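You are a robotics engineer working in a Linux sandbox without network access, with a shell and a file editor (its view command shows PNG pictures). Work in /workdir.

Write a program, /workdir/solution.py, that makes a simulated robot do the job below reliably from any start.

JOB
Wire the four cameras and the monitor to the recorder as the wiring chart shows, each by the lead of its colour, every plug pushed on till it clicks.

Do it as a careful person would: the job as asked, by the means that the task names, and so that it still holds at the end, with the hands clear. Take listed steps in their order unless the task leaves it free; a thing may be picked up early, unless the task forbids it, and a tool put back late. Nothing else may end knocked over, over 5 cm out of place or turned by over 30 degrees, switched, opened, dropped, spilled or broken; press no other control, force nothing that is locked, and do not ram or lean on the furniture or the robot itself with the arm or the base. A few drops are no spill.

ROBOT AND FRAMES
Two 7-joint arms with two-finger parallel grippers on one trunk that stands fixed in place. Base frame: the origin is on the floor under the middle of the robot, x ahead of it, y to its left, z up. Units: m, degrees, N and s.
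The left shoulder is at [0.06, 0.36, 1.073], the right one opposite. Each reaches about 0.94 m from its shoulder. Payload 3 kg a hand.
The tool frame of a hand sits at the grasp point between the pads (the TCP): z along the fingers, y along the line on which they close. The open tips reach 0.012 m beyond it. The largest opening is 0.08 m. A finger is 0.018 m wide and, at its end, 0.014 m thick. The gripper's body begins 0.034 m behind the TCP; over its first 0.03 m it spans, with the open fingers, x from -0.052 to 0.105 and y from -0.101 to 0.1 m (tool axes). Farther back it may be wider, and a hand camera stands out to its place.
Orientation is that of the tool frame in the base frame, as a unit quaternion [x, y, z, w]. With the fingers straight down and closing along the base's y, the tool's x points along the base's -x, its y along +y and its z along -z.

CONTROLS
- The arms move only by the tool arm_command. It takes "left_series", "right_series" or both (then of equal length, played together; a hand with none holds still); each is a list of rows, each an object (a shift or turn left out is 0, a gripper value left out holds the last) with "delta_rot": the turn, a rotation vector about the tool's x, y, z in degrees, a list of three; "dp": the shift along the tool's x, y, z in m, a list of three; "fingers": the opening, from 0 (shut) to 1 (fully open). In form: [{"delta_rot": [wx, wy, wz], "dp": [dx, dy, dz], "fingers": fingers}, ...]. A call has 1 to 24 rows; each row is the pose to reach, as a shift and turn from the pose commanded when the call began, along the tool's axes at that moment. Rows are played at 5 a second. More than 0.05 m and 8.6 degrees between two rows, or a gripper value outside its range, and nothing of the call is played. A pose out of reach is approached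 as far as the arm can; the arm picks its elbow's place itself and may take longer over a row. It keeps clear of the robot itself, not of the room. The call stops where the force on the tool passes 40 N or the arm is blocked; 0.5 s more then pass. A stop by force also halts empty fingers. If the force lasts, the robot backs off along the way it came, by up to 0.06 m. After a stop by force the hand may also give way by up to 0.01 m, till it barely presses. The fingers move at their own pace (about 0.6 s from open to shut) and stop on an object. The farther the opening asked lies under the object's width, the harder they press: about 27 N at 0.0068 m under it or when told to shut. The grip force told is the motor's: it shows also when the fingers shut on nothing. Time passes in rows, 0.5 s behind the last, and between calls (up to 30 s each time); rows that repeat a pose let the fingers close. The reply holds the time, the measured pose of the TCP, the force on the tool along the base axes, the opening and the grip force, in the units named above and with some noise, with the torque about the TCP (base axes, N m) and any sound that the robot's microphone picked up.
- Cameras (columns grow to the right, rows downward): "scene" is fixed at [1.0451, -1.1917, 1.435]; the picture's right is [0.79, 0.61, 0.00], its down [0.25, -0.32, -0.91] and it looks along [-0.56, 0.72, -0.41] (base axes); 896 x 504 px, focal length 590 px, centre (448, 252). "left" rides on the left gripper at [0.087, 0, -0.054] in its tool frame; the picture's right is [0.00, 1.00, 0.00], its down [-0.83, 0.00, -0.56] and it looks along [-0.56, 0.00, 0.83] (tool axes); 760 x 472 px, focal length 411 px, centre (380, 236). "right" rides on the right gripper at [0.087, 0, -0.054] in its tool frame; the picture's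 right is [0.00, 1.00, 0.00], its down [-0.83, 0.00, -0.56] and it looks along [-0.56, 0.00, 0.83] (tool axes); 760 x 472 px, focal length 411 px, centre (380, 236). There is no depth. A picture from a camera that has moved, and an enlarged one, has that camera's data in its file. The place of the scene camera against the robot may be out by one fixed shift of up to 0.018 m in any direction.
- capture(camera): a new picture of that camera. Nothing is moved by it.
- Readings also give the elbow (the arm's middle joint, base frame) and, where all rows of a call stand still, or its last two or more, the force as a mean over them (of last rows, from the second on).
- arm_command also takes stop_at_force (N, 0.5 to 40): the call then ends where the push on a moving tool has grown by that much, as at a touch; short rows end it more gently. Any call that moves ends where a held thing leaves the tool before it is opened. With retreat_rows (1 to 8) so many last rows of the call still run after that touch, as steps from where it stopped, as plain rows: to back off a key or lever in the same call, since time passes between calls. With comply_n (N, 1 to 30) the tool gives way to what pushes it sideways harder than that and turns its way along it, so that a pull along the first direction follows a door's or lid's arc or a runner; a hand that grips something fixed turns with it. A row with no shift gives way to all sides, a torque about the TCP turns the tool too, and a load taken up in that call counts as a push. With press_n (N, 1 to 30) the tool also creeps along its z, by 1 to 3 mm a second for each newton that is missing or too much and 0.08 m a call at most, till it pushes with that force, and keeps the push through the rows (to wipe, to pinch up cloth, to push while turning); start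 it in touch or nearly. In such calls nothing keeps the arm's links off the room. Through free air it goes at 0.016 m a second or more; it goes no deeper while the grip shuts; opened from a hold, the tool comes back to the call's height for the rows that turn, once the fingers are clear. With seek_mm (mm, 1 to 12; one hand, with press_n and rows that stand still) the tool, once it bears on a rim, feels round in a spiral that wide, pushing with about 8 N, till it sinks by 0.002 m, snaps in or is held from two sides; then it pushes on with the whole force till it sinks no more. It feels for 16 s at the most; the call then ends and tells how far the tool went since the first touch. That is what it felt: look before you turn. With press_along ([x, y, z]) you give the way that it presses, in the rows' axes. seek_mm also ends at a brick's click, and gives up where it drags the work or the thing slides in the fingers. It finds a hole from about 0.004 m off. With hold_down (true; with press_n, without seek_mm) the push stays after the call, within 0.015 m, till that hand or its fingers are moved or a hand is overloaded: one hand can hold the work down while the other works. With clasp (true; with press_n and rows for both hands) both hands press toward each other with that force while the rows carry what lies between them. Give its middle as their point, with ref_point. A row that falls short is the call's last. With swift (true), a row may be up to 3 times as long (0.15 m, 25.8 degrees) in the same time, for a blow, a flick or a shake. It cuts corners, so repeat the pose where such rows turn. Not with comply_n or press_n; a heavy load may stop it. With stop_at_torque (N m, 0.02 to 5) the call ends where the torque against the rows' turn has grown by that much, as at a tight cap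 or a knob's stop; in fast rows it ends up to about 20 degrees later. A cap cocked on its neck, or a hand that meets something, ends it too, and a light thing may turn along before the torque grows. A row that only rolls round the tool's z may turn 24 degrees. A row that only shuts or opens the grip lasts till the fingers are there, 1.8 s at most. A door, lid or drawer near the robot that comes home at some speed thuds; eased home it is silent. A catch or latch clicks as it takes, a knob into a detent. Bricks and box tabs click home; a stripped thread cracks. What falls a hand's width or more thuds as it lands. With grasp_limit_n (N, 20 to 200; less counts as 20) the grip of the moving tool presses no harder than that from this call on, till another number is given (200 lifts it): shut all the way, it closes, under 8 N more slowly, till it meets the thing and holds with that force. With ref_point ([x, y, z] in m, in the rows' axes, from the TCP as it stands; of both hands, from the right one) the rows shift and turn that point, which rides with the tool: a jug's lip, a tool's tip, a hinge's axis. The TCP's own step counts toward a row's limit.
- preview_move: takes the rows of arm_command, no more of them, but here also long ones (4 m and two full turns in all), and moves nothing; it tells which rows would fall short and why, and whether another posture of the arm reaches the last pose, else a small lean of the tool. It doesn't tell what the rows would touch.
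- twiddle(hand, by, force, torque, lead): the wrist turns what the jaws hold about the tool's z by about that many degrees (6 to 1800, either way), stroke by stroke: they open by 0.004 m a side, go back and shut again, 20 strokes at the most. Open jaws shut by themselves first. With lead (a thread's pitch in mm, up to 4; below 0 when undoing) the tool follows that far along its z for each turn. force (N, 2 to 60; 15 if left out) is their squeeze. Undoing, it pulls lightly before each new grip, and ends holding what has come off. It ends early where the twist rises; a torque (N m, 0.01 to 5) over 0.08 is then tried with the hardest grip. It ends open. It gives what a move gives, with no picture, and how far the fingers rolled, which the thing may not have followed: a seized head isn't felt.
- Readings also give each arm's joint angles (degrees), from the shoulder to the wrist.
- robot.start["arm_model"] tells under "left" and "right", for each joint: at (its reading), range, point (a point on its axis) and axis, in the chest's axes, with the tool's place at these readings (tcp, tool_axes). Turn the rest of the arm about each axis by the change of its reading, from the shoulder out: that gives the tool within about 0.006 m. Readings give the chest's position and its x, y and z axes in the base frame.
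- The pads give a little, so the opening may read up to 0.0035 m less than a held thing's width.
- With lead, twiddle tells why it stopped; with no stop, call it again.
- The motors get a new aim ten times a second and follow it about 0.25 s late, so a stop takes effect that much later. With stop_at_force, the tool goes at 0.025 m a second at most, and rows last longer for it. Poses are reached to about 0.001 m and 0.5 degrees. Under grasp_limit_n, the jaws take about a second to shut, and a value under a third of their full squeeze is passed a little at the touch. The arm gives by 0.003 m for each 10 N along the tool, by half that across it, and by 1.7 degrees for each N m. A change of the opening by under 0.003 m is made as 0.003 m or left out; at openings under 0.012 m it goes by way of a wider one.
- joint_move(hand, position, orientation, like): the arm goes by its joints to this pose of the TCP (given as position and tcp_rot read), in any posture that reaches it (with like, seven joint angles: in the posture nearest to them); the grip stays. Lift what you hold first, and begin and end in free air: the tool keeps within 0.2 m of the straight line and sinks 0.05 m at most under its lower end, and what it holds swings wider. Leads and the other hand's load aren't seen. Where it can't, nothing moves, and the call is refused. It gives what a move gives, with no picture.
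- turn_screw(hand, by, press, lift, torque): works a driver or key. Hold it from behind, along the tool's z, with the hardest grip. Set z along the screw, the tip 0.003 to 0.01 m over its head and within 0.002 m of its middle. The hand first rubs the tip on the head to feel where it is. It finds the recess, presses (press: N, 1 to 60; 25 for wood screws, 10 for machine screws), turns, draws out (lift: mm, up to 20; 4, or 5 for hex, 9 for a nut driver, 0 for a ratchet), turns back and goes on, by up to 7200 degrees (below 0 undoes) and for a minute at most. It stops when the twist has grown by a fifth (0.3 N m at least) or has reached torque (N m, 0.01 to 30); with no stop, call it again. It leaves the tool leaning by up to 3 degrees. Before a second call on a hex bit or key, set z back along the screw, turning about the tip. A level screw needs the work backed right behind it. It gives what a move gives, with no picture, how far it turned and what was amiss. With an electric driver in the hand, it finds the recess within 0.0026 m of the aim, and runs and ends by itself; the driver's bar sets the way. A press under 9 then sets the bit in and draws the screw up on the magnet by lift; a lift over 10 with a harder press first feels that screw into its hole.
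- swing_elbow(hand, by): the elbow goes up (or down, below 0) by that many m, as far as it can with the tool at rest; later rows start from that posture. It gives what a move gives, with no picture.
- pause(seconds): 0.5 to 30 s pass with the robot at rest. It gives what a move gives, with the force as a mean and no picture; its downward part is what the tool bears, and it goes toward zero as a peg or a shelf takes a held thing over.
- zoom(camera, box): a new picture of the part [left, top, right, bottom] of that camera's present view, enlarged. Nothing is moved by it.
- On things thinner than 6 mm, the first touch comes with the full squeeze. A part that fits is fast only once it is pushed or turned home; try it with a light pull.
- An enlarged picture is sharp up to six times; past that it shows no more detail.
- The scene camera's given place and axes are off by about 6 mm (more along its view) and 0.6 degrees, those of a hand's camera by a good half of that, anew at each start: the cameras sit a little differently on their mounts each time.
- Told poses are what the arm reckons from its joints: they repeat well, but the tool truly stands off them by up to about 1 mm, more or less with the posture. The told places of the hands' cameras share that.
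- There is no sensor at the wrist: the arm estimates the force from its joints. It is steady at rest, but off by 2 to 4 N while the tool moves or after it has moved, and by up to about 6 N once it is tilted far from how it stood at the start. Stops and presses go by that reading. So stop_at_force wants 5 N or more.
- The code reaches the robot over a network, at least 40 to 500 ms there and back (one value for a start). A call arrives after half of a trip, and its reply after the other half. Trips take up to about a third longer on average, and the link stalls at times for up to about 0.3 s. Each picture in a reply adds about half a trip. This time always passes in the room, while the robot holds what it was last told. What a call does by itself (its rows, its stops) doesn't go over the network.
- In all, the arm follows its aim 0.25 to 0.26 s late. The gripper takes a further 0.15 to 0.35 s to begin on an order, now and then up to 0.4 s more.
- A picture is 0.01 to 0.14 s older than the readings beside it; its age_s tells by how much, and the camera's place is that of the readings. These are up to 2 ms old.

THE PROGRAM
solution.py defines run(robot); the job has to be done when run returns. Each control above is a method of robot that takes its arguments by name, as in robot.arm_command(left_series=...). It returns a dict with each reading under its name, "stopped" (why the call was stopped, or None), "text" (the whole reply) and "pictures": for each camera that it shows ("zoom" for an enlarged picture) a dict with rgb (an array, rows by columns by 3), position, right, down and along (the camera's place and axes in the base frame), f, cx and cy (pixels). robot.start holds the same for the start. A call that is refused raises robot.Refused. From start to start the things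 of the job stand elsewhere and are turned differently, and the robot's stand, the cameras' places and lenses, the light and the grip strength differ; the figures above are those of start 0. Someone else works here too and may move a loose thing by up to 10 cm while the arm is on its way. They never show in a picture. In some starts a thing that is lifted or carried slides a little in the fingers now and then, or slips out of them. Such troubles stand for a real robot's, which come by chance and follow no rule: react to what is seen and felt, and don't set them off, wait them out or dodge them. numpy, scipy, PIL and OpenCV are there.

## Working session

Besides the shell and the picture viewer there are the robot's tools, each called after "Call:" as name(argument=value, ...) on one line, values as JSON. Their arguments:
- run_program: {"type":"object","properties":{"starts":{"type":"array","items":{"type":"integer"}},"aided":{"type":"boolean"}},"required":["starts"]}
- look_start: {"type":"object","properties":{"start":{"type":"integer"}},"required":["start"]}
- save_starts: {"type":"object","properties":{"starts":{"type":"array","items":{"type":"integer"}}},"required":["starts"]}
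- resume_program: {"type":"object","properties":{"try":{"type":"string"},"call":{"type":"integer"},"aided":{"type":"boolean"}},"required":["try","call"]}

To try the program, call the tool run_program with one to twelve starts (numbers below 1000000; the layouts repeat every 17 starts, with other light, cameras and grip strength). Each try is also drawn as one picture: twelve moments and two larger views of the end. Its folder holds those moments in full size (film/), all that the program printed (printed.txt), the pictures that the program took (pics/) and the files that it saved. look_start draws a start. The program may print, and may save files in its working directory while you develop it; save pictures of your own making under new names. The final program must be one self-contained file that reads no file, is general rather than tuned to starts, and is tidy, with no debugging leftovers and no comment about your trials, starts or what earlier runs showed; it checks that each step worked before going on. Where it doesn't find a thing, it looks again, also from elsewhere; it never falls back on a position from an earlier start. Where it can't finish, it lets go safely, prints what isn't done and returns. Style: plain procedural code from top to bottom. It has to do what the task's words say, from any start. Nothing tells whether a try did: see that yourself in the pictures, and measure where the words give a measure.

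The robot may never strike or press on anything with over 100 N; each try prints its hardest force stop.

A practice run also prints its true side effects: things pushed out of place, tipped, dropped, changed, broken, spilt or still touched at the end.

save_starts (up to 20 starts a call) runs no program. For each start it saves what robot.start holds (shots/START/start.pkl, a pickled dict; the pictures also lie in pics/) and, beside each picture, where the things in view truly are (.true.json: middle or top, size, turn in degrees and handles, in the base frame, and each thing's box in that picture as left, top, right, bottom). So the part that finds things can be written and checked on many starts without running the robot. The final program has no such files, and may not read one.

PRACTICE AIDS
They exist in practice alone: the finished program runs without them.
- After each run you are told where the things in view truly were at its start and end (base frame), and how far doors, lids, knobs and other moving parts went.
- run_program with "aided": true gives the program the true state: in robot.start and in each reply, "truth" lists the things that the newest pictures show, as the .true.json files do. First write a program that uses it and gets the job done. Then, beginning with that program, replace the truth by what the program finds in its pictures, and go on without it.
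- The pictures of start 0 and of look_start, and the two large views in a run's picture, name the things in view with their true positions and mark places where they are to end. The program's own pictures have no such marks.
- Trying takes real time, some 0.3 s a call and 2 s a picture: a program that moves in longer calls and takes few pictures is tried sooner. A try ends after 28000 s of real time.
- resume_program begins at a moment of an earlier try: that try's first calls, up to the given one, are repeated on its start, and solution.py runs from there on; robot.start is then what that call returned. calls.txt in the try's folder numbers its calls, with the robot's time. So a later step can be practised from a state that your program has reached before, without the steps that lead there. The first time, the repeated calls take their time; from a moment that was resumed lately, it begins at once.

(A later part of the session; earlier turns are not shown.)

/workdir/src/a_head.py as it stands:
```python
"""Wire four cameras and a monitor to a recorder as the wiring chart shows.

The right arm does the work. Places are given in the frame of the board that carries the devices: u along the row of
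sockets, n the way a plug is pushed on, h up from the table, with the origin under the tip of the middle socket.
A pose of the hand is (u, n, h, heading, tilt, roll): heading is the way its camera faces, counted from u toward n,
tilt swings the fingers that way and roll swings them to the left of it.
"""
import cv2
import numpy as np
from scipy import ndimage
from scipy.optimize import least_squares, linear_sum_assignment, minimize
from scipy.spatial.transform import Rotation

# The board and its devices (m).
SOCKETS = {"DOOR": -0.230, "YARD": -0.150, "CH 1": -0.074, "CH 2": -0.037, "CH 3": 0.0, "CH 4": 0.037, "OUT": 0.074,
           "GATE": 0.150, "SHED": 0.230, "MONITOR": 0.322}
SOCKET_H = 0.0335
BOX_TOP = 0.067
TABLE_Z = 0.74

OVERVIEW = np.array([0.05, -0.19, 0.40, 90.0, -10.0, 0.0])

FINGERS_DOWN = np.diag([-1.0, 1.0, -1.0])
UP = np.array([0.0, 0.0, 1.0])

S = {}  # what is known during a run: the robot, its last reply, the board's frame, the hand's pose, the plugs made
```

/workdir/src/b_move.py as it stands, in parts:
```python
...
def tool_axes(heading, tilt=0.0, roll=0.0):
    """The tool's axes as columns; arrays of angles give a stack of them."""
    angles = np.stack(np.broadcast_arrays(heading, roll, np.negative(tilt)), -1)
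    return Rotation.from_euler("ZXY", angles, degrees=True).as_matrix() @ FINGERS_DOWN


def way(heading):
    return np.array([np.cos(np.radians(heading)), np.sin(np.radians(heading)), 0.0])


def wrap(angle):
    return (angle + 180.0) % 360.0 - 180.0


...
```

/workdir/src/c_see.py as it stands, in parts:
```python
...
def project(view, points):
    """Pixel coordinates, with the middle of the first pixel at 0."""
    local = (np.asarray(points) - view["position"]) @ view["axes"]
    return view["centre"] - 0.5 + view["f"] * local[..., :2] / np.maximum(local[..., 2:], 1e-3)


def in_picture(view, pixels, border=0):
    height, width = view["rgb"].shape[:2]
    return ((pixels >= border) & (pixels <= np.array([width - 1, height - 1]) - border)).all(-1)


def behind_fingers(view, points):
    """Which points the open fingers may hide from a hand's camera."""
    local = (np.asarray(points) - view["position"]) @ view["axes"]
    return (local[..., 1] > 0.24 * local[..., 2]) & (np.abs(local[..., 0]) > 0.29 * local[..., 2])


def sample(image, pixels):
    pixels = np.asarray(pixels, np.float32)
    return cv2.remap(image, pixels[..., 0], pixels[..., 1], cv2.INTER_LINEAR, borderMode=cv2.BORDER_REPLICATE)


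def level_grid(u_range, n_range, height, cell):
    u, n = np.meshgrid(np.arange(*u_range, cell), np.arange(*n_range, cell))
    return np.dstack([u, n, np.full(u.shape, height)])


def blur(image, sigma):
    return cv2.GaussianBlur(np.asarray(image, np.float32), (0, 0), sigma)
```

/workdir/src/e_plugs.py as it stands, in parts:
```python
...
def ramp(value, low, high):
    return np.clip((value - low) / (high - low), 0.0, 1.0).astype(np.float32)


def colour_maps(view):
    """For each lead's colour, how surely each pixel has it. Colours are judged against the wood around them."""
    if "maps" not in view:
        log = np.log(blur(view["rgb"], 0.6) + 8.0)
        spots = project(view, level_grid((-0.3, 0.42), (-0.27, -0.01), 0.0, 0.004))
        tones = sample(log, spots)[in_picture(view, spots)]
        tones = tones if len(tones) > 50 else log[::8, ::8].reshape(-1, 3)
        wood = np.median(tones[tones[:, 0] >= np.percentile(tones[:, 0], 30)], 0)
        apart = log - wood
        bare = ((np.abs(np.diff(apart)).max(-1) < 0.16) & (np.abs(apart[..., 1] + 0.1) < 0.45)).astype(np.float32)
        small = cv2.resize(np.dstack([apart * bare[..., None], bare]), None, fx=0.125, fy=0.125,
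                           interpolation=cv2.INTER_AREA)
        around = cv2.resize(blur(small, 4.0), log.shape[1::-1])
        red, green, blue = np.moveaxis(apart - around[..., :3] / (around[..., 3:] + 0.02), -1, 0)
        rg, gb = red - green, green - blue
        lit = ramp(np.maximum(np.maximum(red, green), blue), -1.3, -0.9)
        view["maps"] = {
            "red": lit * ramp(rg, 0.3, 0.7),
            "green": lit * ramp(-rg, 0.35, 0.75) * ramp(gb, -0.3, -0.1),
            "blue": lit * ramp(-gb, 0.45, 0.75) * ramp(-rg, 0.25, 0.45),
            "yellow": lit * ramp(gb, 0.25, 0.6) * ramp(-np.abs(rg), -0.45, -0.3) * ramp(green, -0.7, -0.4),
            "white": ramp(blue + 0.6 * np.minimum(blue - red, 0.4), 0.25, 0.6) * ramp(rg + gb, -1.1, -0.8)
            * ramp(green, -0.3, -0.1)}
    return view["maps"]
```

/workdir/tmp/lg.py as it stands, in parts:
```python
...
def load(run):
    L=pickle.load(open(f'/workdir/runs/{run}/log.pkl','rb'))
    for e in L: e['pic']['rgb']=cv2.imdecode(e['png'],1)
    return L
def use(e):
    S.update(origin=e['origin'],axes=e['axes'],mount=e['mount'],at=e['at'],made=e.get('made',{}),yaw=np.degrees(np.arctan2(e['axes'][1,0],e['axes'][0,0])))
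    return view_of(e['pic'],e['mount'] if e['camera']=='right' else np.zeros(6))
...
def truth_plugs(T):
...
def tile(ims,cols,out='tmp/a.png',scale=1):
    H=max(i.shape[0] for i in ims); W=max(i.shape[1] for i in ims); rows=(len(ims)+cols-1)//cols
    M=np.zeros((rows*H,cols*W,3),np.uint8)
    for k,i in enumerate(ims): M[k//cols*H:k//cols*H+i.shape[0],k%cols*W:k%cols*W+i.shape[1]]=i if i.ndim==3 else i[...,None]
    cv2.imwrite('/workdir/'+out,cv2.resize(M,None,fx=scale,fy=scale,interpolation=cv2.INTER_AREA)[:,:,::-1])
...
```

```bash
cd /workdir; python - <<'E'
s=open('src/e_plugs.py').read()
a=s.index('        view["maps"] = {')
s=s[:a]+'''        cold = ramp(log[..., 2] - log[..., 0], 0.0, 0.3) * ramp(-gb, 0.3, 0.5) * lit
        view["maps"] = {
            "red": lit * ramp(rg, 0.22, 0.55),
            "green": lit * ramp(-rg, 0.25, 0.55) * ramp(gb, -0.2, -0.05),
            "blue": cold,
            "yellow": ramp(gb, 0.14, 0.4) * ramp(-np.abs(rg), -0.42, -0.3) * ramp(green, -0.75, -0.5),
            "white": ramp(blue - red + 0.5 * blue, 0.22, 0.45) * ramp(-gb, 0.0, 0.06) * ramp(green, -0.5, -0.25)
            * (1 - cv2.dilate(cold, np.ones((5, 5))))}
    return view["maps"]


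def seen_as(view, colour, points):
    """The colour's map at these points (any shape of array); 0 outside the picture."""
    pixels = project(view, points)
    flat = pixels.reshape(-1, 2)
    values = ndimage.map_coordinates(colour_maps(view)[colour], [flat[:, 1], flat[:, 0]], order=1)
    return values.reshape(pixels.shape[:-1])


def patch(along, across, mirrored=False):
    """Points of a rectangle in a plug's own plane, in m from its middle."""
    s, t = np.meshgrid(np.arange(along[0], along[1] + 1e-6, 0.002), np.arange(across[0], across[1] + 1e-6, 0.002))
    points = np.stack([s.ravel(), t.ravel()], 1)
    return np.vstack([points, points * [1, -1]]) if mirrored else points


def plug_scores(view, colour, centres, headings):
    """How much a plug of this colour seems to lie at each centre with each heading: up to about 1."""
    forward, left = way(headings).T, way(headings + 90.0).T

    def mean(name, points):
        spots = centres[:, None, None] + points[:, :1] * forward[:, None] + points[:, 1:] * left[:, None]
        return seen_as(view, name, spots).mean(-1)

    body = mean(colour, patch((-0.010, 0.004), (-0.005, 0.005)))
    boot = mean(colour, patch((-0.030, -0.014), (0.0, 0.0)))
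    around = mean(colour, np.vstack([patch((-0.010, 0.010), (0.012, 0.014), True),
                                     patch((-0.030, -0.020), (0.008, 0.010), True)]))
    beyond = mean(colour, patch((0.031, 0.037), (-0.002, 0.002)) if colour == "white"
                  else patch((0.012, 0.024), (-0.004, 0.004)))
    metal = mean("white", patch((0.010, 0.022), (-0.002, 0.002)))
    return 0.6 * body + 0.3 * boot + 0.2 * np.minimum(metal, 0.5) - 0.9 * around - 0.3 * beyond


def find_plugs(view, colour, u_range=(-0.40, 0.52), n_range=(-0.36, 0.008)):
    """Plugs of this colour that lie on the table, most certain first."""
    grid = level_grid(u_range, n_range, PLUG_H, 0.001)
    painted = seen_as(view, colour, grid)
    for name in S["made"]:
        painted[hidden_by_plug(view, name, grid)] = 0.0
    solid = blur(painted, 3.5)
    peaks = (solid == cv2.dilate(solid, np.ones((9, 9)))) & (solid > 0.55) & (blur(painted, 14.0) < 0.5)
    labels, count = ndimage.label(peaks)
    headings = np.arange(0.0, 360.0, 7.5)
    nearby = level_grid((-0.006, 0.007), (-0.006, 0.007), 0.0, 0.002).reshape(-1, 3)
    found = []
    for row, column in ndimage.center_of_mass(peaks, labels, range(1, count + 1)):
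        centres = grid[int(row), int(column)] + nearby
        scores = plug_scores(view, colour, centres, headings)
        best, turn = np.unravel_index(scores.argmax(), scores.shape)
        found.append({"colour": colour, "centre": centres[best], "heading": headings[turn], "pitch": 0.0,
                      "score": scores.max()})
    plugs = []
    for plug in sorted(found, key=lambda item: -item["score"]):
        if plug["score"] > 0.5 and all(np.linalg.norm(plug["centre"] - other["centre"]) > 0.014 and
                                       np.linalg.norm(plug["centre"] - tip_of(other, 0.016)) > 0.010 for other in plugs):
            plugs.append(plug)
    return plugs


def hidden_by_plug(view, socket, grid):
    """Which points of a level grid lie behind the plug on this socket."""
    rays = grid - view["position"]
    at_level = view["position"] + rays * (SOCKET_H - view["position"][2]) / rays[..., 2:]
    return (np.abs(at_level[..., 0] - SOCKETS[socket]) < 0.011) & (at_level[..., 1] > SEATED_N - 0.018)


def axis_of(plug):
    return way(plug["heading"]) * np.cos(np.radians(plug["pitch"])) + UP * np.sin(np.radians(plug["pitch"]))


def tip_of(plug, length=0.025):
    return plug["centre"] + length * axis_of(plug)


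def outline_rings(plug):
    """Rings round the plug's coloured part, from the cable to the front of its body."""
    axis, side = axis_of(plug), way(plug["heading"] + 90.0)
    angle = np.linspace(0, 2 * np.pi, 16, endpoint=False)[:, None]
    ring = np.cos(angle) * side + np.sin(angle) * np.cross(axis, side)
    profile = PROFILE + ([(0.007, 0.0035), (0.024, 0.0035)] if plug["colour"] == "white" else [])
    return np.array([plug["centre"] + along * axis + radius * ring for along, radius in profile])


def fit_plug(views, plug, spread):
    """Fit the plug's outline to its colour in these pictures.

    spread tells how far it may be off: along, across and up (m), in heading and in pitch (degrees).
    """
    crops = []
    for view in views:
        pixels = project(view, outline_rings(plug)).reshape(-1, 2)
        per_m = view["f"] / np.linalg.norm(plug["centre"] - view["position"])
        low, high = pixels.min(0) - 0.015 * per_m, pixels.max(0) + 0.015 * per_m
        zoom = 6000.0 / per_m
        grid = np.dstack(np.meshgrid(np.arange(low[0], high[0], 1 / zoom), np.arange(low[1], high[1], 1 / zoom)))
        gain = (2 * sample(colour_maps(view)[plug["colour"]], grid) - 1) * in_picture(view, grid)
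        crops.append((view, low, zoom, blur(gain, 1.5)))
    spread = np.asarray(spread, float)
    axes = np.stack([axis_of(plug), way(plug["heading"] + 90.0), np.cross(axis_of(plug), way(plug["heading"] + 90.0))])

    def moved(x):
        return dict(plug, centre=plug["centre"] + (x * spread)[:3] @ axes, heading=plug["heading"] + x[3] * spread[3],
                    pitch=plug["pitch"] + x[4] * spread[4])

    def agreement(x):
        rings, total, area = outline_rings(moved(x)), 0.0, 0.0
        for view, low, zoom, gain in crops:
            corners = np.round((project(view, rings) - low) * zoom * 16).astype(np.int32)
            mask = np.zeros(gain.shape, np.uint8)
            for k in range(len(corners) - 1):
                cv2.fillConvexPoly(mask, cv2.convexHull(corners[k:k + 2].reshape(-1, 2)), 1, shift=4)
            count = cv2.countNonZero(mask)
            total, area = total + cv2.mean(gain, mask)[0] * count, area + count
        return total, area

    scale = max(agreement(np.zeros(5))[1], 1.0)
    x = np.zeros(5)
    for size in (0.8, 0.3):
        x = minimize(lambda x: 0.008 * x @ x - agreement(x)[0] / scale, x, method="Nelder-Mead",
                     options={"initial_simplex": x + size * np.vstack([np.zeros(5), np.eye(5)]), "xatol": 0.02,
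                              "fatol": 0.0005, "maxfev": 250}).x
    total, area = agreement(x)
    return dict(moved(x), match=total / max(area, 1.0))


def trace_cable(view, plug, length):
    """Points 4 mm apart along the cable from the plug's boot, as far as it can be followed."""
    points, heading = [tip_of(plug, -0.026)], plug["heading"] + 180.0
    turns = np.arange(-30.0, 31.0, 5.0)
    while len(points) * 0.004 < length:
        ahead = points[-1] + np.arange(0.003, 0.016, 0.002)[:, None, None] * way(heading + turns).T
        ahead[..., 2] = max(0.003, PLUG_H - 0.0004 * len(points))
        shown = seen_as(view, plug["colour"], ahead).mean(0)
        if shown.max() < 0.2:
            break
        weights = np.maximum(shown - 0.001 * np.abs(turns) - shown.max() + 0.2, 0)
        heading += weights @ turns / weights.sum()
        points.append(np.r_[(points[-1] + 0.004 * way(heading))[:2], ahead[0, 0, 2]])
    return np.array(points)


'''
open('src/e_plugs.py','w').write(s)
s=open('src/a_head.py').read()
s=s.replace('TABLE_Z = 0.74\n','''TABLE_Z = 0.74

# A plug: the radius of its coloured part along its axis from its middle; the metal sleeve ends 0.025 ahead.
PROFILE = [(-0.034, 0.0021), (-0.026, 0.0021), (-0.026, 0.003), (-0.017, 0.0045), (-0.012, 0.0072), (-0.0105, 0.008),
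           (0.007, 0.008)]
PLUG_H = 0.008  # its axis above the table when it lies there
SEATED_N = -0.015  # its middle when it is home on a socket
COLOURS = ("red", "yellow", "green", "blue", "white")
''')
open('src/a_head.py','w').write(s)
s=open('src/b_move.py').read()
s=s.replace("np.sin(np.radians(heading)), 0.0])","np.sin(np.radians(heading)), 0.0 * heading])")
open('src/b_move.py','w').write(s)
E
cat > tmp/t10.py <<'E'
exec(open('tmp/lg.py').read())
import time
for run in ('006_start21','006_start20'):
    L=load(run); prev=None
    for k,e in enumerate(L):
        if k<9 or e['camera']!='right' or e['box']: continue
        v=use(e); P=truth_plugs(e['truth'])
        def err(pl):
            c,p,a,t=min([x for x in P if x[0]==pl['colour']] or [(0,np.ones(3),0,0)],key=lambda x:np.linalg.norm(x[1]-pl['centre']))
            a=pl['heading'] if a is None else a; d=pl['centre']-p
            return f"{pl['colour'][0]} s{pl['score']:.2f} m{pl.get('match',0):.2f} ({d@way(a)*1000:+.1f},{d@way(a+90)*1000:+.1f},{d[2]*1000:+.1f};{wrap(pl['heading']-a):+.0f},{pl['pitch']:+.0f})"
        t=time.time()
        if k==9:
            F=[p for c in COLOURS for p in find_plugs(v,c)]; print([err(p) for p in F],round(time.time()-t,1))
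            print([err(fit_plug([v],p,[.003,.003,1e-5,8,.01])) for p in F],round(time.time()-t,1)); print([len(trace_cable(v,p,0.37)) for p in F])
        elif e['at'][2]>0.1:
            g=e['at'][:3]-0.03*way(e['at'][3])
            F=[p for c in COLOURS for p in find_plugs(v,c,(g[0]-.1,g[0]+.1),(g[1]-.1,min(0.008,g[1]+.1)))]
            p=min(F,key=lambda p:np.linalg.norm(p['centre'][:2]-g[:2])); prev=v; pl=fit_plug([v],p,[.003,.003,1e-5,8,.01])
            print(k,[err(p) for p in F],'->',err(pl),round(time.time()-t,1))
        else:
            print('   2v',err(fit_plug([prev,v],pl,[.003,.003,.003,5,5])),'1v',err(fit_plug([v],pl,[.003,.003,.003,5,5])),round(time.time()-t,1))
E
python tmp/t10.py
```

```text
['r s1.00 m0.00 (+1.4,-0.4,-0.3;-2,+0)', 'r s0.97 m0.00 (+5.4,+0.3,-0.3;-4,+0)', 'r s0.60 m0.00 (+114.3,+28.7,-0.3;-109,+0)', 'y s1.00 m0.00 (+0.7,+0.1,-0.3;-2,+0)', 'y s0.71 m0.00 (+0.4,-0.1,-0.3;-2,+0)', 'g s1.00 m0.00 (+5.5,+1.0,-0.3;+6,+0)', 'g s1.00 m0.00 (-0.7,+0.3,-0.3;-1,+0)', 'b s1.00 m0.00 (-0.1,-0.3,-0.3;-3,+0)', 'b s0.97 m0.00 (+0.8,-0.1,-1.3;+2,+0)', 'w s1.00 m0.00 (+3.1,-2.7,-0.3;-6,+0)', 'w s1.00 m0.00 (+3.6,+0.6,-0.3;+3,+0)'] 1.2
['r s1.00 m0.82 (-1.3,-0.0,-0.3;+1,-0)', 'r s0.97 m0.77 (+0.9,-1.0,-0.3;-1,+0)', 'r s0.60 m0.48 (+115.7,+29.2,-0.3;-107,+0)', 'y s1.00 m0.95 (-1.7,+0.3,-0.3;-2,+0)', 'y s0.71 m0.37 (-0.5,-1.1,-0.3;+0,+0)', 'g s1.00 m0.76 (+1.5,-0.1,-0.3;+3,+0)', 'g s1.00 m0.80 (-2.1,-0.3,-0.3;-1,+0)', 'b s1.00 m0.87 (-2.2,-0.8,-0.3;-1,-0)', 'b s0.97 m0.86 (+1.4,-0.5,-1.3;+1,+0)', 'w s1.00 m0.66 (+1.6,-1.3,-0.3;-2,-0)', 'w s1.00 m0.60 (+2.4,+0.5,-0.3;+1,+0)'] 2.0
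[93, 93, 6, 93, 93, 93, 93, 48, 42, 93, 93]
12 ['w s1.00 m0.00 (+3.0,+0.1,-0.3;+1,+0)'] -> w s1.00 m0.70 (+0.8,-0.1,-0.3;-1,+0) 0.3
   2v w s1.00 m0.67 (+1.3,-0.3,-1.3;-1,-2) 1v w s1.00 m0.66 (+3.5,-0.3,-1.7;-1,-2) 0.3
14 ['r s1.00 m0.00 (+2.0,-0.1,-0.3;-2,+0)', 'y s0.97 m0.00 (+1.1,-0.7,-0.3;-2,+0)'] -> r s1.00 m0.85 (-0.9,+0.6,-0.3;+1,+0) 0.3
   2v r s1.00 m0.87 (-0.3,+0.4,-2.2;+1,+1) 1v r s1.00 m0.87 (-0.3,+0.2,-2.0;+1,+1) 0.3
16 ['r s1.00 m0.00 (+2.7,+0.3,-0.3;+6,+0)', 'y s1.00 m0.00 (+2.2,+0.4,-0.3;-2,+0)'] -> y s1.00 m0.92 (-1.0,+0.3,-0.3;-1,+0) 0.4
   2v y s1.00 m0.92 (-0.8,+0.4,-1.8;-1,+1) 1v y s1.00 m0.90 (-1.5,+0.6,-1.5;-1,+3) 0.3
18 ['g s1.00 m0.00 (+6.9,-0.6,-0.3;-2,+0)', 'b s1.00 m0.00 (+1.8,-0.1,-1.3;+2,+0)'] -> b s1.00 m0.89 (+1.6,-0.2,-1.3;+0,+0) 0.3
19 ['r s1.00 m0.00 (+1.8,-3.1,-0.3;-4,+0)', 'g s1.00 m0.00 (+2.6,-1.4,-0.3;-2,+0)', 'g s0.52 m0.00 (-50.3,-3.4,-0.3;-174,+0)'] -> r s1.00 m0.86 (+1.3,-1.1,-0.3;-1,+0) 0.4
   2v r s1.00 m0.86 (+1.7,-1.1,-2.1;-1,+1) 1v r s1.00 m0.86 (+2.1,-1.0,-2.4;-1,+1) 0.2
['r s1.00 m0.00 (+1.7,+0.1,+0.4;-1,+0)', 'r s1.00 m0.00 (+2.6,+0.1,+0.4;-1,+0)', 'r s0.61 m0.00 (+126.1,-94.3,+0.4;+14,+0)', 'y s1.00 m0.00 (+1.0,-2.3,-2.6;+0,+0)', 'y s0.94 m0.00 (-0.7,-1.2,+0.4;+9,+0)', 'y s0.65 m0.00 (-72.0,-1.4,-2.6;-45,+0)', 'y s0.59 m0.00 (-108.1,+60.5,-2.6;-105,+0)', 'g s1.00 m0.00 (+4.6,+1.8,+0.4;+2,+0)', 'g s1.00 m0.00 (-0.5,+0.0,+0.4;-0,+0)', 'b s1.00 m0.00 (-2.6,-2.4,+0.4;-1,+0)', 'b s1.00 m0.00 (+3.8,+2.2,+0.4;-3,+0)', 'w s1.00 m0.00 (-1.1,-0.6,+0.4;+2,+0)', 'w s1.00 m0.00 (+5.6,+2.6,+0.4;+3,+0)', 'w s0.66 m0.00 (+275.6,+115.8,+0.4;-21,+0)', 'w s0.60 m0.00 (-103.3,+5.3,+0.4;+167,+0)'] 1.5
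['r s1.00 m0.83 (+1.7,+0.4,+0.4;-1,+0)', 'r s1.00 m0.77 (-2.9,-0.3,+0.4;+0,+0)', 'r s0.61 m0.88 (+122.1,-97.0,+0.4;+30,-0)', 'y s1.00 m0.96 (-1.4,-1.9,-2.6;+0,+0)', 'y s0.94 m0.72 (-3.2,-1.4,+0.4;+3,+0)', 'y s0.65 m0.02 (-71.8,-1.2,-2.6;-45,+0)', 'y s0.59 m-0.14 (-108.2,+60.5,-2.6;-104,+0)', 'g s1.00 m0.69 (+2.4,+1.1,+0.4;-0,+0)', 'g s1.00 m0.72 (-2.7,+0.6,+0.4;+1,+0)', 'b s1.00 m0.71 (-3.2,-1.1,+0.4;+2,+0)', 'b s1.00 m0.79 (+2.6,+1.6,+0.4;-2,+0)', 'w s1.00 m0.76 (-0.4,-0.9,+0.4;+0,+0)', 'w s1.00 m0.79 (+4.8,+2.2,+0.4;+1,+0)', 'w s0.66 m0.10 (+277.0,+116.8,+0.4;-18,+0)', 'w s0.60 m-0.22 (-101.4,+7.1,+0.4;+164,+0)'] 2.8
[37, 52, 10, 93, 93, 85, 67, 65, 24, 93, 93, 22, 78, 1, 27]
12 ['g s1.00 m0.00 (+2.6,+0.9,+0.4;+2,+0)', 'w s1.00 m0.00 (-1.2,+2.9,+0.4;+176,+0)', 'w s0.58 m0.00 (-50.5,+78.2,+0.4;-117,+0)'] -> w s1.00 m0.76 (-4.4,+1.0,+0.4;-179,+0) 0.4
   2v w s1.00 m0.72 (-4.3,+0.8,+1.3;-179,+1) 1v w s1.00 m0.74 (-1.9,+0.7,+0.5;-179,+0) 0.3
14 ['b s1.00 m0.00 (+1.9,+1.2,+0.4;-3,+0)'] -> b s1.00 m0.81 (+2.2,+0.9,+0.4;-0,-0) 0.3
15 ['y s1.00 m0.00 (+3.0,-3.0,-2.6;+0,+0)', 'w s1.00 m0.00 (+3.3,-2.5,+0.4;-6,+0)', 'w s0.65 m0.00 (-104.9,+3.3,+0.4;+9,+0)'] -> y s1.00 m0.96 (+0.3,-1.5,-2.6;+0,+0) 0.4
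   2v y s1.00 m0.94 (+0.1,-1.4,-1.0;-0,+1) 1v y s1.00 m0.92 (+0.2,-1.6,-1.0;+0,+2) 0.2
17 ['r s0.72 m0.00 (-14.5,+4.1,+0.4;+164,+0)', 'g s1.00 m0.00 (-3.1,+0.9,+0.4;-0,+0)', 'b s1.00 m0.00 (-1.4,-0.2,+0.4;-1,+0)'] -> g s1.00 m0.82 (-1.7,+1.1,+0.4;+1,-0) 0.5
18 ['r s1.00 m0.00 (-3.2,-0.1,+0.4;-1,+0)', 'y s1.00 m0.00 (+1.0,-1.6,+0.4;-6,+0)', 'b s1.00 m0.00 (-3.2,-1.3,+0.4;-1,+0)'] -> r s1.00 m0.88 (-1.8,+0.7,+0.4;+0,-0) 0.5
   2v r s1.00 m0.87 (-1.3,+0.8,-1.3;-0,+0) 1v r s1.00 m0.84 (-1.1,+0.9,-1.6;-0,+0) 0.2
```

```bash
cd /workdir; python - <<'E'
exec(open('tmp/lg.py').read())
L=load('006_start20'); e=L[12]; v=use(e)
print([t for t in e['truth'] if 'white' in t['name']], e['at'])
print(find_plugs(v,'white'))
E
```

```text
[{'name': 'white patch lead', 'centre': [0.485, -0.034, 0.743], 'corners': [[0.612, -0.168, 0.748], [0.612, -0.168, 0.748], [0.358, 0.1, 0.748], [0.358, 0.1, 0.748]], 'top_z': 0.748}, {'name': 'white patch plug', 'centre': [0.341, 0.119, 0.748], 'size': [0.015, 0.017, 0.05], 'yaw': 34.0, 'tilt': 90, 'foot_top_z': [0.74, 0.755]}, {'name': 'white patch plug', 'centre': [0.629, -0.186, 0.748], 'size': [0.015, 0.017, 0.05], 'yaw': 38.0, 'tilt': 90, 'foot_top_z': [0.74, 0.755]}] [-2.56176854e-01 -2.04040028e-01  1.35000000e-01  1.76726674e+02
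 -1.00000000e+01  0.00000000e+00]
[{'colour': 'white', 'centre': array([-0.231, -0.207,  0.008]), 'heading': np.float64(180.0), 'pitch': 0.0, 'score': np.float32(1.0)}, {'colour': 'white', 'centre': array([-0.4  , -0.35 ,  0.008]), 'heading': np.float64(202.5), 'pitch': 0.0, 'score': np.float32(0.8311019)}, {'colour': 'white', 'centre': array([-0.181, -0.287,  0.008]), 'heading': np.float64(67.5), 'pitch': 0.0, 'score': np.float32(0.59197944)}]
```

```bash
cd /workdir; python - <<'E'
s=open('src/e_plugs.py').read()
a=s.index('    def mean(name, points):'); b=s.index('def find_plugs')
s=s[:a]+'''    def shown(name, along, across):
        s, t = np.meshgrid(np.arange(along[0], along[1] + 1e-6, 0.002), across)
        spots = s[..., None] * forward[:, None, None] + t[..., None] * left[:, None, None]
        return seen_as(view, name, centres[:, None, None, None] + spots)

    body = shown(colour, (-0.010, 0.004), np.arange(-0.005, 0.006, 0.002)).mean((-1, -2))
    boot = shown(colour, (-0.026, -0.014), [0.0]).mean((-1, -2))
    tail = shown(colour, (-0.044, -0.032), np.arange(-0.004, 0.005, 0.002)).max(-2).mean(-1)
    metal = shown("white", (0.010, 0.022), [-0.003, 0.0, 0.003]).max(-2).mean(-1)
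    around = (shown(colour, (-0.010, 0.010), [-0.014, -0.011, 0.011, 0.014]).mean((-1, -2))
              + shown(colour, (-0.028, -0.020), [-0.009, -0.007, 0.007, 0.009]).mean((-1, -2)))
    beyond = (shown(colour, (0.033, 0.045), np.arange(-0.004, 0.005, 0.002)).max(-2).mean(-1) if colour == "white"
              else shown(colour, (0.010, 0.022), [-0.003, 0.0, 0.003]).mean((-1, -2)))
    return body - 0.25 * (1 - boot) - 0.15 * (1 - tail) - 0.1 * (1 - metal) - 0.4 * around - 0.3 * beyond


'''+s[b:]
a=s.index('def patch('); b=s.index('def plug_scores')
s=s[:a]+s[b:]
s=s.replace('''        scores = plug_scores(view, colour, centres, headings)
''','''        if not in_picture(view, project(view, centres + 3 * nearby), 2).all():
            continue
        scores = plug_scores(view, colour, centres, headings)
''').replace('plug["score"] > 0.5 and','plug["score"] > 0.4 and')
s=s.replace('''        view["maps"] = {
''','''        view["maps"] = {
            "wood": ramp(-np.maximum(np.abs(rg), np.abs(gb)), -0.22, -0.14) * ramp(green, -0.8, -0.6),
''')
open('src/e_plugs.py','w').write(s)
E
python tmp/t10.py | cut -c1-700
```

```text
['r s1.00 m0.00 (+1.4,-0.4,-0.3;-2,+0)', 'r s0.97 m0.00 (+5.4,+0.3,-0.3;-4,+0)', 'y s1.00 m0.00 (+0.7,+0.1,-0.3;-2,+0)', 'y s0.47 m0.00 (+0.4,-0.1,-0.3;-2,+0)', 'g s0.99 m0.00 (+5.5,+1.0,-0.3;+6,+0)', 'g s0.99 m0.00 (-0.7,+0.3,-0.3;-1,+0)', 'b s0.99 m0.00 (+1.9,-0.2,-0.3;-3,+0)', 'b s0.88 m0.00 (+0.8,-0.1,-1.3;+2,+0)', 'w s1.00 m0.00 (+3.0,-0.7,-0.3;+1,+0)', 'w s0.99 m0.00 (+1.6,+0.5,-0.3;+3,+0)'] 1.2
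['r s1.00 m0.82 (-1.3,-0.0,-0.3;+1,-0)', 'r s0.97 m0.77 (+0.9,-1.0,-0.3;-1,+0)', 'y s1.00 m0.95 (-1.7,+0.3,-0.3;-2,+0)', 'y s0.47 m0.37 (-0.5,-1.1,-0.3;+0,+0)', 'g s0.99 m0.76 (+1.5,-0.1,-0.3;+3,+0)', 'g s0.99 m0.80 (-2.1,-0.3,-0.3;-1,+0)', 'b s0.99 m0.87 (-2.0,-0.9,-0.3;-1,+0)', 'b s0.88 m0.86 (+1.4,-0.5,-1.3;+1,+0)', 'w s1.00 m0.66 (+1.6,-1.2,-0.3;-2,-0)', 'w s0.99 m0.60 (+2.0,+0.5,-0.3;+1,+0)'] 1.9
[93, 93, 93, 93, 93, 93, 49, 42, 93, 93]
12 ['w s1.00 m0.00 (+1.0,+0.0,-0.3;+1,+0)'] -> w s1.00 m0.70 (+0.3,-0.2,-0.3;-1,+0) 0.3
   2v w s1.00 m0.67 (+1.3,-0.2,-1.6;-1,-2) 1v w s1.00 m0.66 (+3.1,-0.3,-1.5;-1,-3) 0.2
14 ['r s1.00 m0.00 (+2.1,+1.9,-0.3;+6,+0)'] -> r s1.00 m0.85 (-0.9,+0.7,-0.3;+1,+0) 0.2
   2v r s1.00 m0.87 (-0.5,+0.4,-2.0;+1,+1) 1v r s1.00 m0.88 (-0.3,+0.2,-2.1;+1,+1) 0.2
16 ['r s1.00 m0.00 (+0.7,+0.3,-0.3;+6,+0)', 'y s1.00 m0.00 (+2.2,+0.4,-0.3;-2,+0)'] -> y s1.00 m0.92 (-1.0,+0.3,-0.3;-1,+0) 0.3
   2v y s1.00 m0.92 (-0.8,+0.4,-1.8;-1,+1) 1v y s1.00 m0.90 (-1.5,+0.6,-1.5;-1,+3) 0.2
18 ['g s1.00 m0.00 (+4.9,-1.1,-0.3;-2,+0)', 'b s1.00 m0.00 (+5.8,-0.4,-1.3;-5,+0)'] -> b s1.00 m0.89 (+1.8,-0.4,-1.3;-0,+0) 0.3
19 ['r s1.00 m0.00 (+1.8,-3.1,-0.3;-4,+0)', 'g s1.00 m0.00 (+4.6,-0.9,-0.3;-2,+0)'] -> r s1.00 m0.86 (+1.3,-1.1,-0.3;-1,+0) 0.2
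   2v r s1.00 m0.86 (+1.7,-1.1,-2.1;-1,+1) 1v r s1.00 m0.86 (+2.1,-1.0,-2.4;-1,+1) 0.2
['r s1.00 m0.00 (+3.6,-0.5,+0.4;-1,+0)', 'r s0.98 m0.00 (+0.7,+0.7,+0.4;-1,+0)', 'y s1.00 m0.00 (+1.0,-2.3,-2.6;+0,+0)', 'y s0.88 m0.00 (-0.7,-1.2,+0.4;+9,+0)', 'y s0.48 m0.00 (-76.0,+0.6,-2.6;+173,+0)', 'g s0.98 m0.00 (-0.5,+0.0,+0.4;-0,+0)', 'g s0.98 m0.00 (+6.1,-0.6,+0.4;-6,+0)', 'b s1.00 m0.00 (+1.1,+0.1,+0.4;+6,+0)', 'b s0.99 m0.00 (+6.0,+0.4,+0.4;-10,+0)', 'w s1.00 m0.00 (-1.1,-0.6,+0.4;+2,+0)', 'w s1.00 m0.00 (+5.8,+0.6,+0.4;-4,+0)', 'w s0.44 m0.00 (+266.6,+115.6,+0.4;-178,+0)'] 1.1
['r s1.00 m0.83 (+1.7,+0.4,+0.4;-2,+0)', 'r s0.98 m0.77 (-3.1,-0.2,+0.4;+1,+0)', 'y s1.00 m0.96 (-1.4,-1.9,-2.6;+0,+0)', 'y s0.88 m0.72 (-3.2,-1.4,+0.4;+3,+0)', 'y s0.48 m0.05 (-75.6,+1.0,-2.6;+171,+0)', 'g s0.98 m0.72 (-2.7,+0.6,+0.4;+1,+0)', 'g s0.98 m0.69 (+2.5,+1.1,+0.4;-0,+0)', 'b s1.00 m0.71 (-2.8,-0.8,+0.4;+3,-0)', 'b s0.99 m0.79 (+2.7,+1.6,+0.4;-2,+0)', 'w s1.00 m0.76 (-0.4,-0.9,+0.4;+0,+0)', 'w s1.00 m0.79 (+4.5,+2.1,+0.4;+1,-0)', 'w s0.44 m0.13 (+270.7,+118.5,+0.4;+169,+0)'] 1.7
[38, 52, 93, 93, 15, 24, 66, 93, 93, 22, 78, 93]
12 ['g s0.91 m0.00 (+4.5,+0.5,+0.4;+2,+0)', 'w s1.00 m0.00 (+4.9,+1.3,+0.4;-4,+0)'] -> w s1.00 m0.80 (+2.4,+0.9,+0.4;+1,+0) 0.2
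   2v w s1.00 m0.78 (+2.5,+0.8,-0.2;+1,+2) 1v w s1.00 m0.76 (+3.8,+0.7,-0.6;+1,+2) 0.2
14 ['b s1.00 m0.00 (+5.9,+1.5,+0.4;+5,+0)'] -> b s1.00 m0.81 (+2.5,+0.9,+0.4;-0,+0) 0.1
15 ['y s1.00 m0.00 (+3.0,-3.0,-2.6;+0,+0)', 'w s1.00 m0.00 (+3.2,-0.5,+0.4;+2,+0)', 'w s0.43 m0.00 (-99.0,+5.5,+0.4;+9,+0)'] -> y s1.00 m0.96 (+0.3,-1.5,-2.6;+0,+0) 0.2
   2v y s1.00 m0.94 (+0.1,-1.4,-1.0;-0,+1) 1v y s1.00 m0.92 (+0.2,-1.6,-1.0;+0,+2) 0.2
17 ['r s0.56 m0.00 (-14.5,+4.1,+0.4;+156,+0)', 'g s1.00 m0.00 (-0.3,+1.2,+0.4;-0,+0)', 'b s1.00 m0.00 (+2.5,+0.3,+0.4;-1,+0)'] -> g s1.00 m0.83 (-1.6,+1.1,+0.4;+1,+0) 0.2
18 ['r s1.00 m0.00 (-0.7,+1.2,+0.4;-1,+0)', 'y s1.00 m0.00 (+1.0,-1.6,+0.4;-6,+0)', 'b s1.00 m0.00 (-1.2,-1.0,+0.4;-1,+0)'] -> r s1.00 m0.88 (-1.7,+0.8,+0.4;+0,+0) 0.2
   2v r s1.00 m0.87 (-1.3,+0.8,-1.4;+0,+1) 1v r s1.00 m0.85 (-0.7,+0.9,-1.9;-0,+1) 0.2
```

```bash
cd /workdir; cat > src/f_room.py <<'E'
# ---------------------------------------------------------------------------------------------------------- room for the hand

def lattice(xs, ys, zs):
    return np.stack(np.meshgrid(xs, ys, zs), -1).reshape(-1, 3)


def finger_points(opening):
    sides = opening / 2 + np.array([0.0, 0.007, 0.0145])
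    return np.vstack([lattice([-0.009, 0.0, 0.009], np.r_[sides, -sides], [0.012, -0.007]),
                      lattice([-0.0105, 0.0105], np.r_[sides + 0.012, -sides - 0.012], [-0.023])])


def body_points():
    """The gripper's body, the box on its front and the camera on its back, in the tool's frame."""
    width = np.linspace(-0.101, 0.101, 19)
    return np.vstack([lattice([-0.02, 0.0, 0.02], width, [-0.034]), lattice([-0.027, 0.027], width[::2], [-0.065]),
                      lattice([-0.032, 0.032], width[::2], [-0.1]),
                      lattice([-0.052, -0.035], [-0.017, 0.0, 0.017], [-0.044, -0.08]),
                      lattice([0.0905], [-0.013, 0.0, 0.013], [-0.036]),
                      lattice([0.069, 0.105], [-0.013, 0.0, 0.013], [-0.051])])


def placed(poses, points):
    return poses[:, None, :3] + np.einsum("kij,pj->kpi", tool_axes(*poses[:, 3:].T), points)


def fixed_boxes(without=None):
    """(u from, u to, n from, top) of all on the board that the hand has to keep off."""
    boxes = [(-0.28, 0.38, 0.011, 0.013), (-0.266, 0.368, 0.015, BOX_TOP), (-0.103, 0.103, 0.015, 0.071),
             (-0.26, -0.12, 0.035, 0.125), (0.12, 0.26, 0.035, 0.125), (0.27, 0.38, 0.075, 0.14)]
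    for name, u in SOCKETS.items():
        if name != without:
            boxes.append((u - 0.0085, u + 0.0085, SEATED_N - 0.026, 0.042) if name in S["made"]
                         else (u - 0.005, u + 0.005, 0.0, 0.039))
    return boxes


def clearance(poses, opening, plugs=(), without=None):
    """For each pose, how far the hand stays off the board, the table, these plugs and whatever else stands about."""
    fingers = finger_points(opening)
    u, n, h = np.moveaxis(placed(poses, np.vstack([fingers, body_points()])), -1, 0)
    room = h[:, len(fingers):].min(1) - 0.003
    for u0, u1, n0, top in fixed_boxes(without):
        gaps = np.maximum([np.maximum(u0 - u, u - u1), n0 - n, h - top], 0.0)
        room = np.minimum(room, np.sqrt((gaps ** 2).sum(0)).min(1))
    for plug in plugs:
        axis, (u0, n0, h0) = way(plug["heading"]), plug["centre"]
        along = np.clip((u - u0) * axis[0] + (n - n0) * axis[1], -0.014, 0.019)
        gaps = np.sqrt((u - u0 - along * axis[0]) ** 2 + (n - n0 - along * axis[1]) ** 2 + np.maximum(h - h0, 0) ** 2)
        room = np.minimum(room, gaps.min(1) - 0.006)
    if "others" in S:
        apart = ndimage.map_coordinates(S["others"], [(n - AREA[1][0]) / 0.002, (u - AREA[0][0]) / 0.002], order=1,
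                                        mode="nearest")
        room = np.minimum(room, np.hypot(apart, np.maximum(h - 0.068, 0.0)).min(1) - 0.002)
    return room


def note_other_things(view):
    """Keep, for each spot of the table, how far it is from anything bulky that is neither a lead nor the board."""
    grid = level_grid(*AREA, 0.0, 0.002)
    wood = ndimage.binary_opening(seen_as(view, "wood", grid) > 0.5, np.ones((5, 5)))
    labels, count = ndimage.label(ndimage.binary_closing(np.pad(wood, 8), np.ones((13, 13)))[8:-8, 8:-8])
    if count:
        table = np.argwhere(labels == 1 + np.bincount(labels.ravel())[1:].argmax())[:, ::-1].astype(np.int32)
        inside = cv2.fillConvexPoly(np.zeros(wood.shape, np.uint8), cv2.convexHull(table), 1) > 0
        lead = np.maximum.reduce([seen_as(view, colour, grid) for colour in COLOURS])
        foreign = (seen_as(view, "wood", grid) < 0.5) & ((lead < 0.3) | (blur(lead, 6.0) > 0.75))
        foreign &= in_picture(view, project(view, grid)) & ~behind_fingers(view, grid)
        foreign &= (grid[..., 1] < 0.0) | (grid[..., 0] > 0.43)
        bulky = ndimage.binary_opening(ndimage.binary_closing(foreign, np.ones((3, 3))), np.ones((10, 10))) & inside
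        bulky = ndimage.binary_opening(bulky, np.ones((3, 3)))
        S["others"] = 0.002 * ndimage.distance_transform_edt(~bulky) if bulky.any() else np.ones(wood.shape)


def in_reach(poses):
    """Whether the wrist stays within the arm's length and the last joint within its range."""
    finger_axis = tool_axes(*poses[:, 3:].T)[:, :, 2] @ S["axes"].T
    flange = S["origin"] + poses[:, :3] @ S["axes"].T - 0.207 * finger_axis - SHOULDER
    along = (flange * finger_axis).sum(1)
    wrist = np.hypot(np.linalg.norm(flange - along[:, None] * finger_axis, axis=1) - 0.088, along)
    twist = poses[:, 3] + S["yaw"] - np.degrees(np.arctan2(flange[:, 1], flange[:, 0]))
    return (wrist < 0.711) & (twist > -118.0) & (twist < 210.0)


def usable_heading(heading, place):
    """The same heading, counted the way round that suits the wrist at this place."""
    outward = S["origin"] + S["axes"] @ place - SHOULDER
    middle = np.degrees(np.arctan2(outward[1], outward[0])) + 46.0 - S["yaw"]
    return middle + wrap(heading - middle)


def docking_pose(socket, centre, axis, roll, n=SEATED_N):
    """The pose that holds a plug, given by its middle and axis in the tool's frame, in line with this socket."""
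    tilt = np.degrees(np.arctan2(axis[2], -axis[0]))
    axes = Rotation.from_rotvec([0.0, np.radians(roll), 0.0]).as_matrix() @ tool_axes(
        90.0 + np.degrees(np.arcsin(-axis[1])), tilt)
    heading, lean, pitch = Rotation.from_matrix(axes @ FINGERS_DOWN).as_euler("ZXY", degrees=True)
    return np.r_[np.array([SOCKETS[socket], n, SOCKET_H]) - axes @ centre, heading, -pitch, lean]


def docking_roll(socket, centre, axis):
    """The least roll about the plug with which the hand can push it home, or None."""
    rolls = np.arange(0.0, -28.0, -3.0)
    poses = np.array([docking_pose(socket, centre, axis, roll, SEATED_N + 0.002) for roll in rolls])
    good = in_reach(poses) & (clearance(poses, RELEASE - 0.002, without=socket) > 0.0015)
    return rolls[good.argmax()] if good.any() else None


E
python - <<'E'
s=open('src/a_head.py').read()
s=s.replace('OVERVIEW =','''AREA = ((-0.42, 0.56), (-0.38, 0.06))  # where loose things are looked for, in u and n
SHOULDER = np.array([0.06, -0.36, 1.073])
RELEASE = 0.023  # the opening that lets a plug go between its neighbours
OVERVIEW =''')
open('src/a_head.py','w').write(s)
E
cat > tmp/t11.py <<'E'
exec(open('tmp/lg.py').read())
U=np.array([1,-1,0])/2**.5; N=np.array([1,1,0])/2**.5
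for o in [(0.435,0.532),(0.385,0.532),(0.335,0.582)]:
  S.update(origin=o[0]*U+o[1]*N+UP*0.74,axes=np.stack([U,N,UP],1),yaw=-45)
  for made in ({},{k:1 for k in SOCKETS}):
    print(o,len(made))
    for name in ('DOOR','YARD','CH 3','OUT','GATE','SHED','MONITOR'):
        S['made']={k:1 for k in made if k!=name}; out=[]
        for tilt in (0,4,8,12,16,20,24,28):
            R=tool_axes(90,tilt); h=0.0015+0.012*np.cos(np.radians(tilt))+0.009*np.sin(np.radians(tilt))
            c=R.T@np.array([0,0.002+0.008*np.sin(np.radians(tilt)),0.008-h]); out.append(docking_roll(name,c,R.T@np.array([0,1,0])))
        print('  ',name,[None if x is None else int(x) for x in out])
print(docking_pose('CH 3',c,R.T@np.array([0,1,0]),-10),docking_pose('CH 3',c,R.T@way(95.),0))
ims=[]
for run in ('006_start21','006_start20'):
    e=load(run)[9]; v=use(e); note_other_things(v); g=level_grid(*AREA,0,0.002)
    im=sample(v['rgb'],project(v,g)).copy(); im[S['others']==0]=(255,0,255); ims.append(im[::-1])
tile(ims,2,scale=1.5)
E
python tmp/t11.py
```

```text
(0.435, 0.532) 0
   DOOR [None, 0, 0, 0, 0, 0, 0, 0]
   YARD [None, 0, 0, 0, 0, 0, 0, 0]
   CH 3 [0, 0, 0, 0, 0, 0, 0, 0]
   OUT [0, 0, 0, 0, 0, 0, 0, 0]
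   GATE [None, 0, 0, 0, 0, 0, 0, 0]
   SHED [None, -9, 0, 0, 0, 0, 0, 0]
   MONITOR [None, None, None, -27, -18, -12, -6, -3]
(0.435, 0.532) 10
   DOOR [None, 0, 0, 0, 0, 0, 0, 0]
   YARD [None, 0, 0, 0, 0, 0, 0, 0]
   CH 3 [0, 0, 0, 0, 0, 0, 0, 0]
   OUT [0, 0, 0, 0, 0, 0, 0, 0]
   GATE [None, 0, 0, 0, 0, 0, 0, 0]
   SHED [None, -9, 0, 0, 0, 0, 0, 0]
   MONITOR [None, None, None, None, -18, -12, -6, -3]
(0.385, 0.532) 0
   DOOR [None, 0, 0, 0, 0, 0, 0, 0]
   YARD [None, 0, 0, 0, 0, 0, 0, 0]
   CH 3 [0, 0, 0, 0, 0, 0, 0, 0]
   OUT [0, 0, 0, 0, 0, 0, 0, 0]
   GATE [None, 0, 0, 0, 0, 0, 0, 0]
   SHED [None, 0, 0, 0, 0, 0, 0, 0]
   MONITOR [None, None, -15, -6, 0, 0, 0, 0]
(0.385, 0.532) 10
   DOOR [None, 0, 0, 0, 0, 0, 0, 0]
   YARD [None, 0, 0, 0, 0, 0, 0, 0]
   CH 3 [0, 0, 0, 0, 0, 0, 0, 0]
   OUT [0, 0, 0, 0, 0, 0, 0, 0]
   GATE [None, 0, 0, 0, 0, 0, 0, 0]
   SHED [None, 0, 0, 0, 0, 0, 0, 0]
   MONITOR [None, None, -15, -6, 0, 0, 0, 0]
(0.335, 0.582) 0
   DOOR [None, 0, 0, 0, 0, 0, 0, 0]
   YARD [None, 0, 0, 0, 0, 0, 0, 0]
   CH 3 [0, 0, 0, 0, 0, 0, 0, 0]
   OUT [0, 0, 0, 0, 0, 0, 0, 0]
   GATE [None, 0, 0, 0, 0, 0, 0, 0]
   SHED [None, -21, -6, 0, 0, 0, 0, 0]
   MONITOR [None, None, None, None, -18, -9, 0, 0]
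(0.335, 0.582) 10
   DOOR [None, 0, 0, 0, 0, 0, 0, 0]
   YARD [None, 0, 0, 0, 0, 0, 0, 0]
   CH 3 [0, 0, 0, 0, 0, 0, 0, 0]
   OUT [0, 0, 0, 0, 0, 0, 0, 0]
   GATE [None, 0, 0, 0, 0, 0, 0, 0]
   SHED [None, None, -6, 0, 0, 0, 0, 0]
   MONITOR [None, None, None, None, -18, -9, 0, 0]
[-1.44485966e-03 -2.07557725e-02  4.16942063e-02  9.00000000e+01
  2.80000000e+01 -1.00000000e+01] [-5.01648628e-04 -2.07338701e-02  4.18206152e-02  8.50000000e+01
  2.80000000e+01  0.00000000e+00]
```

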